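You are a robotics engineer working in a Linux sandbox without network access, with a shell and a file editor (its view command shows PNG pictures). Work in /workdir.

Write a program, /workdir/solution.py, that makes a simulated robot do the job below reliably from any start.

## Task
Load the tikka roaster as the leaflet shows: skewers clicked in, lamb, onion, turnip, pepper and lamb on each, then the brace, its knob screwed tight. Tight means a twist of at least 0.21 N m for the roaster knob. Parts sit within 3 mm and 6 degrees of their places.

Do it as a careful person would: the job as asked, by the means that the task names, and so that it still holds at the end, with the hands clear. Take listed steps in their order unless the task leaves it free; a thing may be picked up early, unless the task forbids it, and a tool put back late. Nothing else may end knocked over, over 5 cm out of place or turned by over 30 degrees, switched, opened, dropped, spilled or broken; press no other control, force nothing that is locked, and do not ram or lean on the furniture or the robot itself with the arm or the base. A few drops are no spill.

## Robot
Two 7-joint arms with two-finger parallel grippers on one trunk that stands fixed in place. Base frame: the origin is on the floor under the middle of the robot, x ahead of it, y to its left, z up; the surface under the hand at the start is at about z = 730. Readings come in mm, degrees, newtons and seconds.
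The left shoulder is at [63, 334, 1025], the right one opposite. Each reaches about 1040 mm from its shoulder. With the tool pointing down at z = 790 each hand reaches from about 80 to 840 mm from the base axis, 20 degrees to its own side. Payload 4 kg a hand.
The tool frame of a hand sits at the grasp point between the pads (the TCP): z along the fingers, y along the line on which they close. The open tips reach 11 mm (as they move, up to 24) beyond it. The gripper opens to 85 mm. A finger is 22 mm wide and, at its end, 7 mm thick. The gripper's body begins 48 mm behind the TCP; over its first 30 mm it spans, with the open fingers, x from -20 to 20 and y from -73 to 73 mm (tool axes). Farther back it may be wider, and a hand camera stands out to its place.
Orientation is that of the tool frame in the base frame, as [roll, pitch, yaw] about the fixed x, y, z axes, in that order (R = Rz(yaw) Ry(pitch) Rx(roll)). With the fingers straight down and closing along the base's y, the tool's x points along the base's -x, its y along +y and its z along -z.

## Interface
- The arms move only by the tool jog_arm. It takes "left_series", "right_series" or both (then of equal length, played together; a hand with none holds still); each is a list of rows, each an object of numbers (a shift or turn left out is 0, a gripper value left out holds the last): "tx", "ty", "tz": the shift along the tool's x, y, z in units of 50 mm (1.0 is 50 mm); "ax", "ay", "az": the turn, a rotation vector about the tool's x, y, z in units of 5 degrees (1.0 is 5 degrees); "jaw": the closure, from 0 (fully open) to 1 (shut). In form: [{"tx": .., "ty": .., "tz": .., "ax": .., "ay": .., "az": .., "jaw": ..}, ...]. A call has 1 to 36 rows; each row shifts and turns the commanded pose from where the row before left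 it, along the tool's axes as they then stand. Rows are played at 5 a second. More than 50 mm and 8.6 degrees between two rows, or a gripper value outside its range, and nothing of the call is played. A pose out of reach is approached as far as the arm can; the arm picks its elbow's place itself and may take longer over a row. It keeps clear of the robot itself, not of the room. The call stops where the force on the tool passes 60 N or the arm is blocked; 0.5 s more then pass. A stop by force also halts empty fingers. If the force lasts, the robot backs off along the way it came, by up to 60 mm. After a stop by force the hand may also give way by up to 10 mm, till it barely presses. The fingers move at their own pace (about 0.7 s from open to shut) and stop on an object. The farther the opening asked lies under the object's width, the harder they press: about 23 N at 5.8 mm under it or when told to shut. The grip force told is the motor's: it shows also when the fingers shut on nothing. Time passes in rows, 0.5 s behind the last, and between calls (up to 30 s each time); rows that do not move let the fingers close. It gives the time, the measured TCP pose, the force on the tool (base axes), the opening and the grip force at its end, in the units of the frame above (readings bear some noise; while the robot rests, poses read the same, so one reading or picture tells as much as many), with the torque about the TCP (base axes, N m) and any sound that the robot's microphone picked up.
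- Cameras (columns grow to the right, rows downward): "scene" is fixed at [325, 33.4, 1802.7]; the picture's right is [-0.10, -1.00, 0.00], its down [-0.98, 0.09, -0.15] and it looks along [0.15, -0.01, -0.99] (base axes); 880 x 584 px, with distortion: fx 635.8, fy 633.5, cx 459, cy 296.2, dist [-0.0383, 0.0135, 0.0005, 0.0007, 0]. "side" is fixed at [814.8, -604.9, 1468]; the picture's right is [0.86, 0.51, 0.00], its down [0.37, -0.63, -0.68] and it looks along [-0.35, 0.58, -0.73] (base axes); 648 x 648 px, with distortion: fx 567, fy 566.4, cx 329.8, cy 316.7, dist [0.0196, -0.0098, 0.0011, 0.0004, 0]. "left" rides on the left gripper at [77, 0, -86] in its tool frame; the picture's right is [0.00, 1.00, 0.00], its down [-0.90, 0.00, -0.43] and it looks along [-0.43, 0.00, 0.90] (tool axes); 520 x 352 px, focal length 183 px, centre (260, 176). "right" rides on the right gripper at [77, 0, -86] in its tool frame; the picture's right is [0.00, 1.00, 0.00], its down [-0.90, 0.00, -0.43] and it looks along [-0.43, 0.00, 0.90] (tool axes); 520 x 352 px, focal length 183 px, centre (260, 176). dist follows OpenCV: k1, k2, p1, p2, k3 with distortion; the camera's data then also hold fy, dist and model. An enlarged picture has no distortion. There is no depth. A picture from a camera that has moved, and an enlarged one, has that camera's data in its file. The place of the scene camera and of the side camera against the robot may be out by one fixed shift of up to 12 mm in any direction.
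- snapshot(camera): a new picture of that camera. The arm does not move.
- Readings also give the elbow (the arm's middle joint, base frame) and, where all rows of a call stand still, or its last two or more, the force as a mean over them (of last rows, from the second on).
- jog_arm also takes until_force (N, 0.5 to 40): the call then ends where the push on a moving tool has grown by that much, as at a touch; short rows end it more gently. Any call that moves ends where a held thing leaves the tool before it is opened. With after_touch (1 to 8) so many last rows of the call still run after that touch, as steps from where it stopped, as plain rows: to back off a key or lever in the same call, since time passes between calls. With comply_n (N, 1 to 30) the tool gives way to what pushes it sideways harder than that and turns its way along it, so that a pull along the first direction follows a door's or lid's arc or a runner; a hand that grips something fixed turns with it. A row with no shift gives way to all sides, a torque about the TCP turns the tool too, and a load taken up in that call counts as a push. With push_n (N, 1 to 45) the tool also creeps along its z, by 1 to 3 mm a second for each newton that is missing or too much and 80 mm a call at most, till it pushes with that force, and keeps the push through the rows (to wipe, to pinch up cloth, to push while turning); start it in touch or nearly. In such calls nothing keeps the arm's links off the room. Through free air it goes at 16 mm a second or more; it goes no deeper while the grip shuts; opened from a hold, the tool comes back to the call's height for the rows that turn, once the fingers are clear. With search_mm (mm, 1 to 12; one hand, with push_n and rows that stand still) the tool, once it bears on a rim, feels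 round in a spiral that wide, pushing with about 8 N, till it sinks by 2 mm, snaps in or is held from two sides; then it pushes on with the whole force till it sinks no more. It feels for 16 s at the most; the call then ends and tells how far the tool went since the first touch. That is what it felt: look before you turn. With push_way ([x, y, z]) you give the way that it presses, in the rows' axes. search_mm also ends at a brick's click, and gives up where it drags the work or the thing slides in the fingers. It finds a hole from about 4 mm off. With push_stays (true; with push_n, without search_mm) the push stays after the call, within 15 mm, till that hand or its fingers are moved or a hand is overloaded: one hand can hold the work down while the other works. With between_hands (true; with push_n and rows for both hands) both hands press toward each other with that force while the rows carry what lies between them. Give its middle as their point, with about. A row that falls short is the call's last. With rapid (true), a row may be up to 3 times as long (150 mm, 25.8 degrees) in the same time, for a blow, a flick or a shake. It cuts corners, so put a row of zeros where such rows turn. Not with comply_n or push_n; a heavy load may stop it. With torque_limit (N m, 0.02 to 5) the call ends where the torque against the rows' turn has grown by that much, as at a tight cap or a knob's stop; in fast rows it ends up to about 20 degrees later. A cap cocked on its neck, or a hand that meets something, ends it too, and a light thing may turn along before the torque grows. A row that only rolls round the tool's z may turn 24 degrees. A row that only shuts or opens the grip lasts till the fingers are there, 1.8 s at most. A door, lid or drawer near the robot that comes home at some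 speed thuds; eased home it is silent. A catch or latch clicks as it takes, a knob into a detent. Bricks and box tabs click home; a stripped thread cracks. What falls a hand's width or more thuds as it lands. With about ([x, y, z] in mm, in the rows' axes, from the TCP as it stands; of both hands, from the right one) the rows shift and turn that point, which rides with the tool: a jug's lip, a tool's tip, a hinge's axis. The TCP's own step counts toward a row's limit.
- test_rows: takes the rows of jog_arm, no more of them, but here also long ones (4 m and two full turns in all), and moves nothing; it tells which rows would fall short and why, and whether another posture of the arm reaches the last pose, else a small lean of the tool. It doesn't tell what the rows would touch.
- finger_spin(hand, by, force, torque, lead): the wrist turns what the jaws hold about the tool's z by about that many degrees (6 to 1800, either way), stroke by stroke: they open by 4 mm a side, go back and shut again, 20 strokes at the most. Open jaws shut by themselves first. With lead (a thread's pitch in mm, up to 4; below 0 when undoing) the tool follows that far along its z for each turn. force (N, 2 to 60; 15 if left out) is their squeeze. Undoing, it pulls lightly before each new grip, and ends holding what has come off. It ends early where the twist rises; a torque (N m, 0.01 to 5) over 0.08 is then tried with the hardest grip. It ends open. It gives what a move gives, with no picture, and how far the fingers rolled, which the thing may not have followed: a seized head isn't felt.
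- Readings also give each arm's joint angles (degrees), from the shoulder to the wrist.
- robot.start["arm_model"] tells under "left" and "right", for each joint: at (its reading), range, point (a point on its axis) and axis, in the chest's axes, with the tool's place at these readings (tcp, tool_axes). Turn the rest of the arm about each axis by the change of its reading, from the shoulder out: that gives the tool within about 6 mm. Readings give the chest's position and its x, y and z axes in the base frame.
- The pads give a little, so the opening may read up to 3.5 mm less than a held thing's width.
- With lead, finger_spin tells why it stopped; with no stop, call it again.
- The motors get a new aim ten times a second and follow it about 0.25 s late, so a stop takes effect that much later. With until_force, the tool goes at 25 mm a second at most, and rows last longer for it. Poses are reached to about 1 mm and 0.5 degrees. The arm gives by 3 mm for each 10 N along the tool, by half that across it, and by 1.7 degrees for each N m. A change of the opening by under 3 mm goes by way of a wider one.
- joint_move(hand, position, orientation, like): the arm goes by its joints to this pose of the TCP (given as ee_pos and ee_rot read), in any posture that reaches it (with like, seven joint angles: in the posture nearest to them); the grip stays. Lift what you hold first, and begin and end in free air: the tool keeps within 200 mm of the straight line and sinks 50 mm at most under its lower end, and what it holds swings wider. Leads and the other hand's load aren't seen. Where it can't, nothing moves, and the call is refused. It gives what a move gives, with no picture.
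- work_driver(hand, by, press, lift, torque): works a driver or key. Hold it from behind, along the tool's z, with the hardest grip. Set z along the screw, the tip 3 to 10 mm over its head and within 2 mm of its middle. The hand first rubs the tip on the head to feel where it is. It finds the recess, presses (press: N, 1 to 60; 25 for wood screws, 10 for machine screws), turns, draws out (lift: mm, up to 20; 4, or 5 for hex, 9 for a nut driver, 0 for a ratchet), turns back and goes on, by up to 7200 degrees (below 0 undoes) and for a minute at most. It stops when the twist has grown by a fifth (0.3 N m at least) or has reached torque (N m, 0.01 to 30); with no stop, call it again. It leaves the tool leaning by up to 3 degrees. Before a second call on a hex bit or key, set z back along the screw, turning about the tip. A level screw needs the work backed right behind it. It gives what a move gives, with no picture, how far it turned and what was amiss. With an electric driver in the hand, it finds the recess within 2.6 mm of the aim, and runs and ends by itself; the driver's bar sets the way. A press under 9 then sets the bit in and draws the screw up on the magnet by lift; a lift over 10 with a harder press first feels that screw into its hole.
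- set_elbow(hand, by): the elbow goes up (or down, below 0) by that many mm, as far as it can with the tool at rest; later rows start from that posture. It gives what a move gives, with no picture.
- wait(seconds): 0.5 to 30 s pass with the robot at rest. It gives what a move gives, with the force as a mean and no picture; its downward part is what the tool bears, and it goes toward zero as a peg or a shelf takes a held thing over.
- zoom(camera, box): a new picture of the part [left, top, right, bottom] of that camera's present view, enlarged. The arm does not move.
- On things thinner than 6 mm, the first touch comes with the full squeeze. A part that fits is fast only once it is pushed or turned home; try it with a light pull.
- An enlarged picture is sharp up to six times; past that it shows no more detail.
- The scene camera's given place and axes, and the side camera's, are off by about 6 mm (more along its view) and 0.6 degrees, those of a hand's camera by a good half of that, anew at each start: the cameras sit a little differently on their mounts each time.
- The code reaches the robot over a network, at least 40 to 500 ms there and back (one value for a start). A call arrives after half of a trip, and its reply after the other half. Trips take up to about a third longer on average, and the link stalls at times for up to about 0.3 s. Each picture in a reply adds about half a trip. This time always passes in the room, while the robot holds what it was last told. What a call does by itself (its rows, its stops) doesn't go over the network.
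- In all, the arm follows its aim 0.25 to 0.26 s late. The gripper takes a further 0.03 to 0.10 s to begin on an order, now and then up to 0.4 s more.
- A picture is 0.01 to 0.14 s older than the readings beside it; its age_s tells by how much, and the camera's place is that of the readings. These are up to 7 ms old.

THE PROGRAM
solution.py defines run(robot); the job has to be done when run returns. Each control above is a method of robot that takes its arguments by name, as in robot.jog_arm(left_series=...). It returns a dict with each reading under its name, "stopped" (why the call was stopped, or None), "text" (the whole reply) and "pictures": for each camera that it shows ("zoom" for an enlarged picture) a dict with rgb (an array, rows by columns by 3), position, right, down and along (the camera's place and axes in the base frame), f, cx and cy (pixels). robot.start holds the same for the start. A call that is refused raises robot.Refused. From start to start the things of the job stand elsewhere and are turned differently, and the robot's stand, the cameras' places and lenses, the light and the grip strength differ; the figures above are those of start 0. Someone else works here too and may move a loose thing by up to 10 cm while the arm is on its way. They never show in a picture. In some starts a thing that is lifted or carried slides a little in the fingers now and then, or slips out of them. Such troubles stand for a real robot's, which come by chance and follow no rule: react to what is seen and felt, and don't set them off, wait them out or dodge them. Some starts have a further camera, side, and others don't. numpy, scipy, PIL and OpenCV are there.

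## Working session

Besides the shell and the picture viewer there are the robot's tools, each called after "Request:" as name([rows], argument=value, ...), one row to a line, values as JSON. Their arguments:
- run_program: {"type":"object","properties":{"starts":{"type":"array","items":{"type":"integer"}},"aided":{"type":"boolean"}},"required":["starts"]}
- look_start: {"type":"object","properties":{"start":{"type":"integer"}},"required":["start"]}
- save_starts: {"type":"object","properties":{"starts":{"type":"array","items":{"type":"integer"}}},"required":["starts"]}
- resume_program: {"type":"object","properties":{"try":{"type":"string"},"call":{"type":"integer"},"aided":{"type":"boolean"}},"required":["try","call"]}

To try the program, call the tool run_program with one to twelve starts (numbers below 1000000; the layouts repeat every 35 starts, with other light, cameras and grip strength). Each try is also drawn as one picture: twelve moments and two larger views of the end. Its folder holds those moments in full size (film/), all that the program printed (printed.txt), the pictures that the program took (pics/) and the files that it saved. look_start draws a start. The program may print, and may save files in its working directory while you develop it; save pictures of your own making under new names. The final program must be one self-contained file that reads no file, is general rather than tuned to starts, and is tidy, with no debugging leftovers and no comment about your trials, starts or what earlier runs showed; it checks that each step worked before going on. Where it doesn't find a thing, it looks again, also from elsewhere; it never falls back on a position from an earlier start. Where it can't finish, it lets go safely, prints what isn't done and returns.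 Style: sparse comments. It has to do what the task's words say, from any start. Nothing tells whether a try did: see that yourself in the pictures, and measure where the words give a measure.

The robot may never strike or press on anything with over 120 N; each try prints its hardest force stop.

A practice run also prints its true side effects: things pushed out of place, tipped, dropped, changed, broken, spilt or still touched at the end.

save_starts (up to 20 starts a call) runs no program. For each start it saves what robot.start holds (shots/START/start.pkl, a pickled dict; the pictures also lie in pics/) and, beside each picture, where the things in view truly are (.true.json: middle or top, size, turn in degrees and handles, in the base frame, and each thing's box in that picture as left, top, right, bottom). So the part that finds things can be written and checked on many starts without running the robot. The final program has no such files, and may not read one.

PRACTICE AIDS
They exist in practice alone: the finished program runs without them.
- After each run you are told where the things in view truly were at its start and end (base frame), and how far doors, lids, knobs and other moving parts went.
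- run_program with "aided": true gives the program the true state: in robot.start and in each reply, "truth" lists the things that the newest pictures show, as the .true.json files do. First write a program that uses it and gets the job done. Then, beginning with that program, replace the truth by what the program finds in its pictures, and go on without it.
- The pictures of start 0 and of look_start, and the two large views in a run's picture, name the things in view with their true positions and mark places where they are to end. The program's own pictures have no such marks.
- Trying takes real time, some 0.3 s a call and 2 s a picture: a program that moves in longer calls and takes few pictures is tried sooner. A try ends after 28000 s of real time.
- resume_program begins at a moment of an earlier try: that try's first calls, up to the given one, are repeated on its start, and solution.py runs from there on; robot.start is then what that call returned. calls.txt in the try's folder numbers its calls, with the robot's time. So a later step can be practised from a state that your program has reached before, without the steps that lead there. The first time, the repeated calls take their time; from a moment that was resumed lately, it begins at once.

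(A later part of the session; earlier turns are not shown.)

```bash
cd /workdir; wc -l src/*.py; cat src/h_job.py
```

```text
   133 src/a_core.py
   324 src/b_shot.py
    85 src/c_things.py
   534 src/d_parts.py
   258 src/e_scene.py
   157 src/f_arm.py
   221 src/g_plan.py
   493 src/h_job.py
   155 src/x_dev.py
  2360 total


TILES = [[0, 0, 312, 211], [208, 0, 520, 211]]
SURVEY_SHIFTS = [(0, 0), (50, -80), (-40, 30), (70, 40)]
TIGHT = 0.3


class Unfinished(Exception):
    """The job can't be carried on."""


class Job:
    def __init__(self, robot):
        readings = dict(robot.start)
        self.arms = [Arm(robot, readings, name) for name in ("right", "left")]
        self.scene = Scene(wall=frame(self.arms[1].kinematics.shoulder + [0, 150, 0]))
        self.roaster = self.scene.roaster
        self.planner = Planner(self.scene, self.arms)
        self.surveys, self.screwed, self.entering, self.lost = 0, 0, None, None
        self.troubles = Setback, robot.Refused, ValueError, IndexError, cv2.error

    # Moving

    def withdraw(self, arm):
        """Brings a hand up to hovering height, by the way it went down."""
        legs = [(pose, step) for pose, step in zip(arm.way_out, (12, 40)) if pose[2, 3] > arm.tool[2, 3] + 3]
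        arm.way_out = []
        if legs:
            arm.move(*legs)
        free = raised(arm.tool, extremities(arm.opening, arm.load, arm.load and arm.load.held))
        if free[2, 3] > arm.tool[2, 3] + 15:
            arm.move((free, 25))

    def go(self, arm, path):
        """Takes a hand to the start of a path by its joints; while that is refused, it moves on into the open."""
        self.withdraw(arm)
        for roundabout in (False, True) * 3:
            *stops, end = self.planner.route(arm, path, roundabout)
            try:
                if arm.load and arm.load.firm and not roundabout:
                    arm.glide([*stops, end])
                    stops = []
                for posture in stops:
                    arm.swing(arm.kinematics.forward(posture)[2], posture)
                if np.abs(end - arm.joints).max() > 24:
                    arm.swing(path[0], end)
                elif norm(arm.tool - path[0]) > 0.5:
                    arm.move((path[0], 45))
                return
            except arm.robot.Refused:
                if roundabout:
                    toward = np.array([490, 150 * arm.side, HOVER + 220]) - arm.tool[:3, 3]
                    arm.jog((shifted(arm.tool, np.clip(toward, -90, 110)), 35))
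        arm.move((path[0], 35))

    def park(self, arm):
        if not arm.resting:
            self.go(arm, arm.rest[None])

    def travel(self, arm, path):
        for other in self.arms:
            if other is not arm and (self.surveys or other.name == "right"):
                self.park(other)
        self.go(arm, path)

    # Looking

    def photograph(self):
        """Wide and enlarged pictures of the whole counter, from other places each time."""
        shift = SURVEY_SHIFTS[self.surveys % len(SURVEY_SHIFTS)]
        wide, tiles = [], []
        for arm, y in zip(self.arms, (-130, 270)):
            shots = []
            for x, tilt in ((370, 0), (570, 25)):
                self.travel(arm, frame([x + shift[0], y + shift[1], TABLE + 280], down(0, tilt))[None])
                if arm.opening < 80:
                    arm.set_opening(OPEN)
                shots += [arm.look(box=box) for box in (None, *TILES)]
            if not self.surveys:
                arm.camera.balance(shots, grid(np.array([380, 100, TABLE]), (110, 330), 8))
            wide += shots[::3]
            tiles += [shot for shot in shots if shot not in wide]
        self.surveys += 1
        return wide, tiles

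    def take_stock(self, wide, tiles):
        self.scene.parts = [part for kind in dict.fromkeys(self.roaster.lacking())
                            for part in self.scene.search(kind, tiles)]
        points = grid(np.array([430, 60, TABLE]), (130, 300), 4)
        self.scene.bare = points, colour_share("bare", wide, points)

    def get_to_know(self):
        for _ in SURVEY_SHIFTS:
            wide, tiles = self.photograph()
            (wall, wall_seen), (leaflet, leaflet_seen) = find_wall(wide[2:]), find_leaflet(wide)
            if wall_seen > 0.4 and leaflet_seen > 0.4 and self.roaster.find(wide):
                break
        else:
            raise Unfinished("the roaster and its leaflet weren't found")
        self.scene.wall, self.scene.leaflet = wall, leaflet
        for arm in self.arms[::-1]:
            self.calibrate(arm)
        self.scene.wall, self.scene.leaflet = find_wall(wide[2:])[0], find_leaflet(wide)[0]
        self.take_stock(wide, tiles)

    def look_round(self, arm, point, radius):
        """Pictures of a place from four sides."""
        shots = []
        for turn, tilt, aside in ((-60, 5, 90), (0, 45, -70), (0, 22, 0), (60, 5, -90)):
            turned, more = (a.ravel() for a in np.meshgrid(np.arange(-60, 61, 15), np.arange(-20, 31, 10)))
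            R = down(bearing(point - arm.kinematics.shoulder) + turn + turned, tilt + more)
            poses = viewpoint(point, R, tilt + more - 14, HOVER + 15, aside)
            self.travel(arm, self.planner.best_view(arm, poses, (turned / 80) ** 2 + (more / 25) ** 2)[None])
            if arm.opening < 80:
                arm.set_opening(OPEN)
            shots.append(arm.look(point, radius))
        return shots

    def calibrate(self, arm):
        """Finds how the hand's camera sits on its mount, from several views of the empty roaster."""
        for _ in range(4):
            if self.roaster.calibrate(arm.camera, self.look_round(arm, self.roaster.at + 25 * UP, 125)):
                return
            shot = arm.look()
            self.scene.mask(shot, loaded=False)
            if not self.roaster.find([shot]):
                self.roaster.find(self.photograph()[0])
        raise Unfinished(f"the {arm.name} camera couldn't be set by the roaster")

    def see_roaster(self, arm):
        """Brings the roaster's place up to date; returns the picture, or None if it had been moved."""
        shot = arm.look_past_load(self.roaster.at + 30 * UP, 125)
        if self.roaster.refit(shot, [4, 2.5, 1.5, 1]):
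            return None if self.roaster.find_turn([shot], 1, 0.2) else shot
        for _ in range(3):
            if self.scene.find_roaster([arm.look_past_load()]):
                return None
            arm.move((self.planner.best_view(arm, shifted(arm.tool, 70 * ALL_ROUND[..., 0] + 20 * UP)), 40))
        raise Setback("the roaster is out of sight")

    def see_load(self, arm):
        arm.load.follow(arm.look(arm.load.middle, arm.load.radius))

    def look_again(self, kind, point):
        """Searches the neighbourhood of a point afresh for parts of a kind."""
        point = np.clip(point, COUNTER - [240, 300, -15], COUNTER + [130, 220, 15])
        shots = self.look_round(self.arms[int(point[1] > self.roaster.at[1])], point, 170)
        self.see_dish(shots)
        found = self.scene.search(kind, shots, point, 230)
        self.scene.parts = found + [part for part in self.scene.parts
                                    if not (isinstance(part, kind) and any(part.beside(new) for new in found))]

    def choose(self, kind):
        """The next part of a kind; an awkward one goes first, while there is a choice of places for it."""
        needed = self.roaster.lacking().count(kind)
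        for again in range(2 * len(SURVEY_SHIFTS)):
            known = sorted((part for part in self.scene.parts if isinstance(part, kind)), key=self.scene.doubt)
            known = [part for part in known[:needed] if self.scene.doubt(part) < (1.5 if again > 1 else 0.8)]
            if len(known) == needed or known and (self.lost is None or again > 1):
                self.lost = None
                return max(known, key=lambda part: lean(part.pose) / 90 + self.roaster.holds(part.at)
                           - 2 * self.scene.doubt(part))
            if again == 0 and self.lost is not None:
                self.look_again(kind, self.lost)
            elif again % 3 == 2:
                self.look_again(kind, self.roaster.at)
            else:
                wide, tiles = self.photograph()
                self.see_dish(wide)
                self.take_stock(wide, tiles)
        raise Unfinished(f"no {kind.kind} was found")

    def lose(self, part):
        self.scene.parts.remove(part)
        self.lost = part.middle

    def see_dish(self, shots):
        """Checks by its rim that the roaster still stands where it stood."""
        before = self.roaster.pose
        rim = placed(before, self.roaster.outline(UP)[:72])
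        shots = [shot for shot in shots if np.isfinite(views_of([shot], rim[:, :3], 1.4)).mean() > 0.5]
        if shots and edge_score(shots, rim, np.eye(4), 3) < 0.35:
            self.scene.find_roaster(shots)

    # Taking

    def examine(self, plan, part):
        """Two close views of a part, the second from above the grip."""
        arm, hover = plan.arm, plan.path[0]
        aside = self.planner.best_view(arm, shifted(hover, np.outer([-80, 80], unit(hover[:3, 1] * [1, 1, 0]))))
        self.travel(arm, np.array([aside, *plan.path]))
        if arm.opening < 60:
            arm.set_opening(70)
        shots = [arm.look(part.middle, max(part.radius, 75))]
        arm.move((hover, 40))
        self.see_dish([arm.look()])
        return shots + [arm.look(part.middle, max(part.radius, 75))]

    def locate(self, part, shots):
        before = part.pose
        if not part.locate(self.scene, shots):
            part.pose = before
            self.lose(part)
            raise Setback(f"the {part.kind} isn't where it was seen")

    def plan_pick(self, part, keen):
        plan = self.planner.picking(part, self.roaster.goal(part), keen)
        if plan.cost > 16:
            raise Setback(f"there is no safe grip on the {part.kind}")
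        return plan

    def pick(self, part):
        grip = np.zeros((4, 4))
        try:
            plan = self.plan_pick(part, 0.2)
            grip = plan.path[2]
            shots = self.examine(plan, part)
            self.locate(part, shots)
            plan = self.plan_pick(part, 0.5)
            for _ in range(2):
                arm, grip = plan.arm, plan.path[2]
                self.travel(arm, plan.path)
                arm.way_out = [plan.path[1], plan.path[0]]
                arm.move((plan.path[1], 35), opening=plan.opening)
                shots.append(arm.look(part.middle, part.radius))
                self.locate(part, shots)
                plan = self.plan_pick(part, 3)
                if plan.arm is arm and norm(turn_between(arm.tool, plan.path[1])) < 18:
                    self.take(arm, part, plan)
                    return plan
            raise Setback(f"the way the {part.kind} lies is unclear")
        except Setback:
            self.scene.misses.append((type(part)(part.pose), grip))
            raise

    def take(self, arm, part, plan):
        _, near, grip = plan.path
        out = unit((near - grip)[:3, 3])
        if arm.distance_to(near) > 2 or abs(arm.opening - plan.opening) > 3:
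            arm.move((near, 10), opening=plan.opening)
        part.handle, part.lay = plan.handle, part.pose[:3, :3]
        part.pose = grip @ plan.held
        overlap = fingertip(part.width) - apply(plan.held, part.handle[None])[0, 2]
        spare, further = max(part.thin * overlap, 4), 5 * (part.thin and overlap < 12)
        free = arm.jog((shifted(grip, 28 * out), 5), until_force=4) and arm.jog((shifted(grip, 5 * out), 4), until_force=4)
        if not (free and arm.jog((shifted(grip, -further * out), 1.5), until_force=3.5)):
            early = over((arm.tool - grip)[:3, 3] @ out, spare)
            if early > part.vagueness:
                raise Setback(f"a finger met something beside the {part.kind}")
            part.pose = shifted(part.pose, early * out)
            arm.move((shifted(arm.tool, (fingertip(part.width) - fingertip(plan.opening) + 0.4) * out), 2))
        try:
            arm.grasp(part)
            if isinstance(part, Brace) and self.scene.puck is None and part.at[2] > TABLE + 15:
                self.grip_deeper(arm, part, plan.opening)
        except Setback:
            arm.set_opening(plan.opening)
            raise
        self.withdraw(arm)

    def grip_deeper(self, arm, brace, opening):
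        """Draws the brace out past the edge of its puck, where the fingers can reach below it."""
        start = arm.tool
        out = 17 * unit((apply(brace.pose, brace.handle[None])[0] - brace.at) * [1, 1, 0])
        drawn = shifted(start, out)
        deep = shifted(drawn, -12 * UP)
        room = self.planner.clearance(deep, opening, self.scene.obstacles(brace))
        self.scene.puck = brace.pose
        if room < 6:
            return
        arm.move((shifted(start, 2.5 * UP), 2.5), (shifted(drawn, 2.5 * UP), 6), (shifted(drawn, 0.5 * UP), 1))
        arm.release(opening - brace.width)
        arm.jog((deep, 1.5), until_force=3.5)
        arm.way_out = [shifted(pose, out) for pose in arm.way_out]
        arm.grasp(brace)

    # Fitting

    def put_down(self, arm):
        part = arm.load
        self.see_load(arm)
        plan = min((self.planner.placing(arm, part, part.held, goal) for goal in self.scene.resting_places(part)),
                   key=lambda plan: plan.cost)
        if plan.cost > 25:
            self.park(arm)
            return self.let_go(arm)
        _, over_it, above, low = plan.path
        self.travel(arm, plan.path[1:])
        arm.way_out = [above, over_it]
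        arm.move((above, 30))
        arm.align(above)
        arm.jog((shifted(low, 8 * UP), 5), (shifted(low, -4 * UP), 1.5), until_force=3.5)
        arm.move((shifted(arm.tool, UP), 2))
        arm.release(12)
        self.withdraw(arm)

    def let_go(self, arm):
        """Lowers the load straight down till something bears it, and leaves it there."""
        part, arm.way_out = arm.load, [arm.tool]
        lowest = apply(arm.tool, extremities(arm.opening, part, part.held))[:, 2].min()
        arm.jog((shifted(arm.tool, (TABLE - 3 - lowest) * UP), 5), until_force=3.5)
        arm.release(12)
        self.lose(part)
        self.withdraw(arm)

    def enter(self, arm, part, goal, seated, height):
        """Lowers a part onto its seat; returns whether it got far enough to be let go."""
        def at(height):
            return shifted(seated, height * UP)

        arm.heard = ""
        if isinstance(part, Piece):
            if arm.jog((at(goal.rise + 3), 5), (at(goal.rise - 16), 2), until_force=4):
                arm.jog((at(height), 5), until_force=6)
            return arm.tool[2, 3] - seated[2, 3] < goal.rise - 11
        arm.jog((at(goal.rise + 3), 4), (at(-10), 1.2), until_force=4 if isinstance(part, Brace) else 12)
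        home = arm.tool[2, 3] - seated[2, 3] < max(goal.slack, 3.5 if isinstance(part, Skewer) else 1.5)
        if isinstance(part, Skewer):
            return "snap" in arm.heard or home and not arm.jog((shifted(arm.tool, 7 * UP), 0.7), until_force=3)
        return home

    def bring(self, arm, plan, goal, by_sight, nudge):
        """Carries the load to just above its seat; returns the tool's pose at the seat, or None if the roaster moved."""
        part = arm.load

        def aim():
            seated = self.roaster.pose @ plan.seat @ inverse(part.held)
            seated = shifted(seated, nudge * unit(np.cross(UP, seated[:3, 1])))
            above = shifted(seated, (goal.rise + part.leeway) * UP)
            arm.way_out = [above, raised(above, extremities(arm.opening, part, part.held), level=SAFE + 5)]
            return seated

        self.travel(arm, plan.path)
        if by_sight:
            self.see_load(arm)
        if self.see_roaster(arm) is None:
            return None
        aim()
        arm.move((arm.way_out[1], 35), (arm.way_out[0], 25))
        if by_sight and part.firm:
            self.see_load(arm)
        shot = arm.look_past_load(self.roaster.at + 30 * UP, 125)
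        in_view = np.isfinite(shot.colours(placed(self.roaster.pose, self.roaster.outline(UP))[:, :3])).mean()
        if in_view > 0.4 and not self.roaster.refit(shot, [2.5, 1.5, 1]):
            goal.shun(plan.seat)
            return None
        seated = aim()
        arm.align(arm.way_out[0])
        return seated

    def place(self, arm):
        part = arm.load
        goal, misses = self.roaster.goal(part), 0
        for _ in range(len(part.nudges) + 3):
            blind = misses == 1 and norm((part.held - part.gripped)[:3, 3]) < 8
            if blind:
                part.held = part.gripped
            plan = self.planner.placing(arm, part, part.held, goal)
            if plan.cost > 14 or misses == len(part.nudges):
                break
            try:
                seated = self.bring(arm, plan, goal, not blind, part.nudges[misses])
            except Setback:
                if not arm.holding:
                    raise
                goal.shun(plan.seat)
                continue
            if seated is None:
                continue
            self.entering = arm, part, plan
            if self.enter(arm, part, goal, seated, plan.height):
                arm.release(9)
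                if not self.confirm():
                    raise Setback(f"the {part.kind} doesn't show in its place")
                return
            print(f"The {part.kind} didn't go in; looking again.")
            self.withdraw(arm)
            self.entering, misses = None, misses + 1
        raise Setback(f"the {part.kind} couldn't be fitted from this grip")

    def confirm(self):
        """Looks whether the part last brought to the roaster sits there."""
        arm, part, plan = self.entering
        self.withdraw(arm)
        for aside in (0, 50, -50):
            arm.move((plan.path[0] @ frame([0, aside, 0]), 40), opening=70)
            shot = self.see_roaster(arm) or self.see_roaster(arm)
            part.pose = self.roaster.pose @ plan.seat
            seated = shot is not None and part.shows(shot)
            if seated:
                break
        self.entering = None
        if seated:
            self.scene.parts.remove(part)
            self.roaster.add(part, plan.seat)
        else:
            self.lose(part)
        return seated

    def tighten(self, knob):
        """Takes the knob on its stud from straight above and spins it down till the twist is reached."""
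        held, goal = frame(16.5 * UP, spin(0, 180)), self.roaster.goal(knob)
        plans = {arm: self.planner.placing(arm, knob, held, goal) for arm in self.arms}
        arm = min(plans, key=lambda arm: plans[arm].cost + arm.resting)
        self.travel(arm, plans[arm].path)
        if self.see_roaster(arm) is None:
            raise Setback("the roaster has been moved")
        self.scene.parts.append(knob)
        self.roaster.knob, self.entering = None, (arm, knob, plans[arm])
        knob.pose = self.roaster.pose @ plans[arm].seat
        grip = knob.pose @ inverse(held)
        arm.way_out = [shifted(grip, 30 * UP)]
        arm.move((arm.way_out[0], 30), opening=50)
        arm.align(arm.way_out[0])
        if not arm.jog((grip, 3), until_force=4):
            raise Setback("a finger met something beside the knob")
        arm.grasp(knob)
        arm.load = None
        for _ in range(6):
            stopped = arm.call("finger_spin", hand=arm.name, by=1800, force=15, torque=TIGHT, lead=1.25)["stopped"]
            if stopped:
                break
        self.screwed += (grip - arm.tool)[2, 3]
        arm.set_opening(50)
        if "torque" not in (stopped or "") or self.screwed < 2:
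            raise Setback("the knob didn't come tight")
        self.roaster.tight = self.confirm()

    def recover(self):
        """Leaves both hands empty and lifted."""
        for arm in self.arms:
            if arm.load and arm.holding:
                self.entering = None
                self.withdraw(arm)
                self.put_down(arm)
            elif arm.load:
                if not self.entering:
                    self.lose(arm.load)
                arm.release(12)
            self.withdraw(arm)
        if self.entering:
            self.confirm()

    def advance(self):
        if self.roaster.knob:
            return self.tighten(self.roaster.knob)
        plan = self.pick(self.choose(self.roaster.lacking()[0]))
        if plan.relay:
            self.put_down(plan.arm)
        else:
            self.place(plan.arm)

    def carry_out(self):
        self.get_to_know()
        setbacks = 0
        while self.roaster.lacking():
            left = len(self.roaster.lacking())
            try:
                self.recover()
                if setbacks % 4 == 3:
                    self.see_dish(self.photograph()[0])
                self.advance()
            except self.troubles as trouble:
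                print(f"Trying again: {trouble}.")
            setbacks = 0 if len(self.roaster.lacking()) < left else setbacks + 1
            if setbacks > 10:
                raise Unfinished(f"the next {self.roaster.lacking()[0].kind} couldn't be fitted")

    def stand_back(self):
        """Lets go of whatever is held and takes both hands out of the way."""
        def attempt(step, *arguments):
            try:
                step(*arguments)
            except self.troubles as trouble:
                print(f"While standing back: {trouble}.")

        for _ in range(2):
            attempt(self.recover)
        for arm in self.arms:
            if arm.load:
                attempt(self.let_go, arm)
            attempt(self.park, arm)


def run(robot):
    job = Job(robot)
    try:
        job.carry_out()
    except (Unfinished, *job.troubles) as reason:
        print(f"Stopped: {reason}.")
    job.stand_back()
    lacking = [kind.kind for kind in job.roaster.lacking()]
    print("Not done: " + ", ".join(lacking) if lacking else "The roaster is loaded and its knob is tight.")
```

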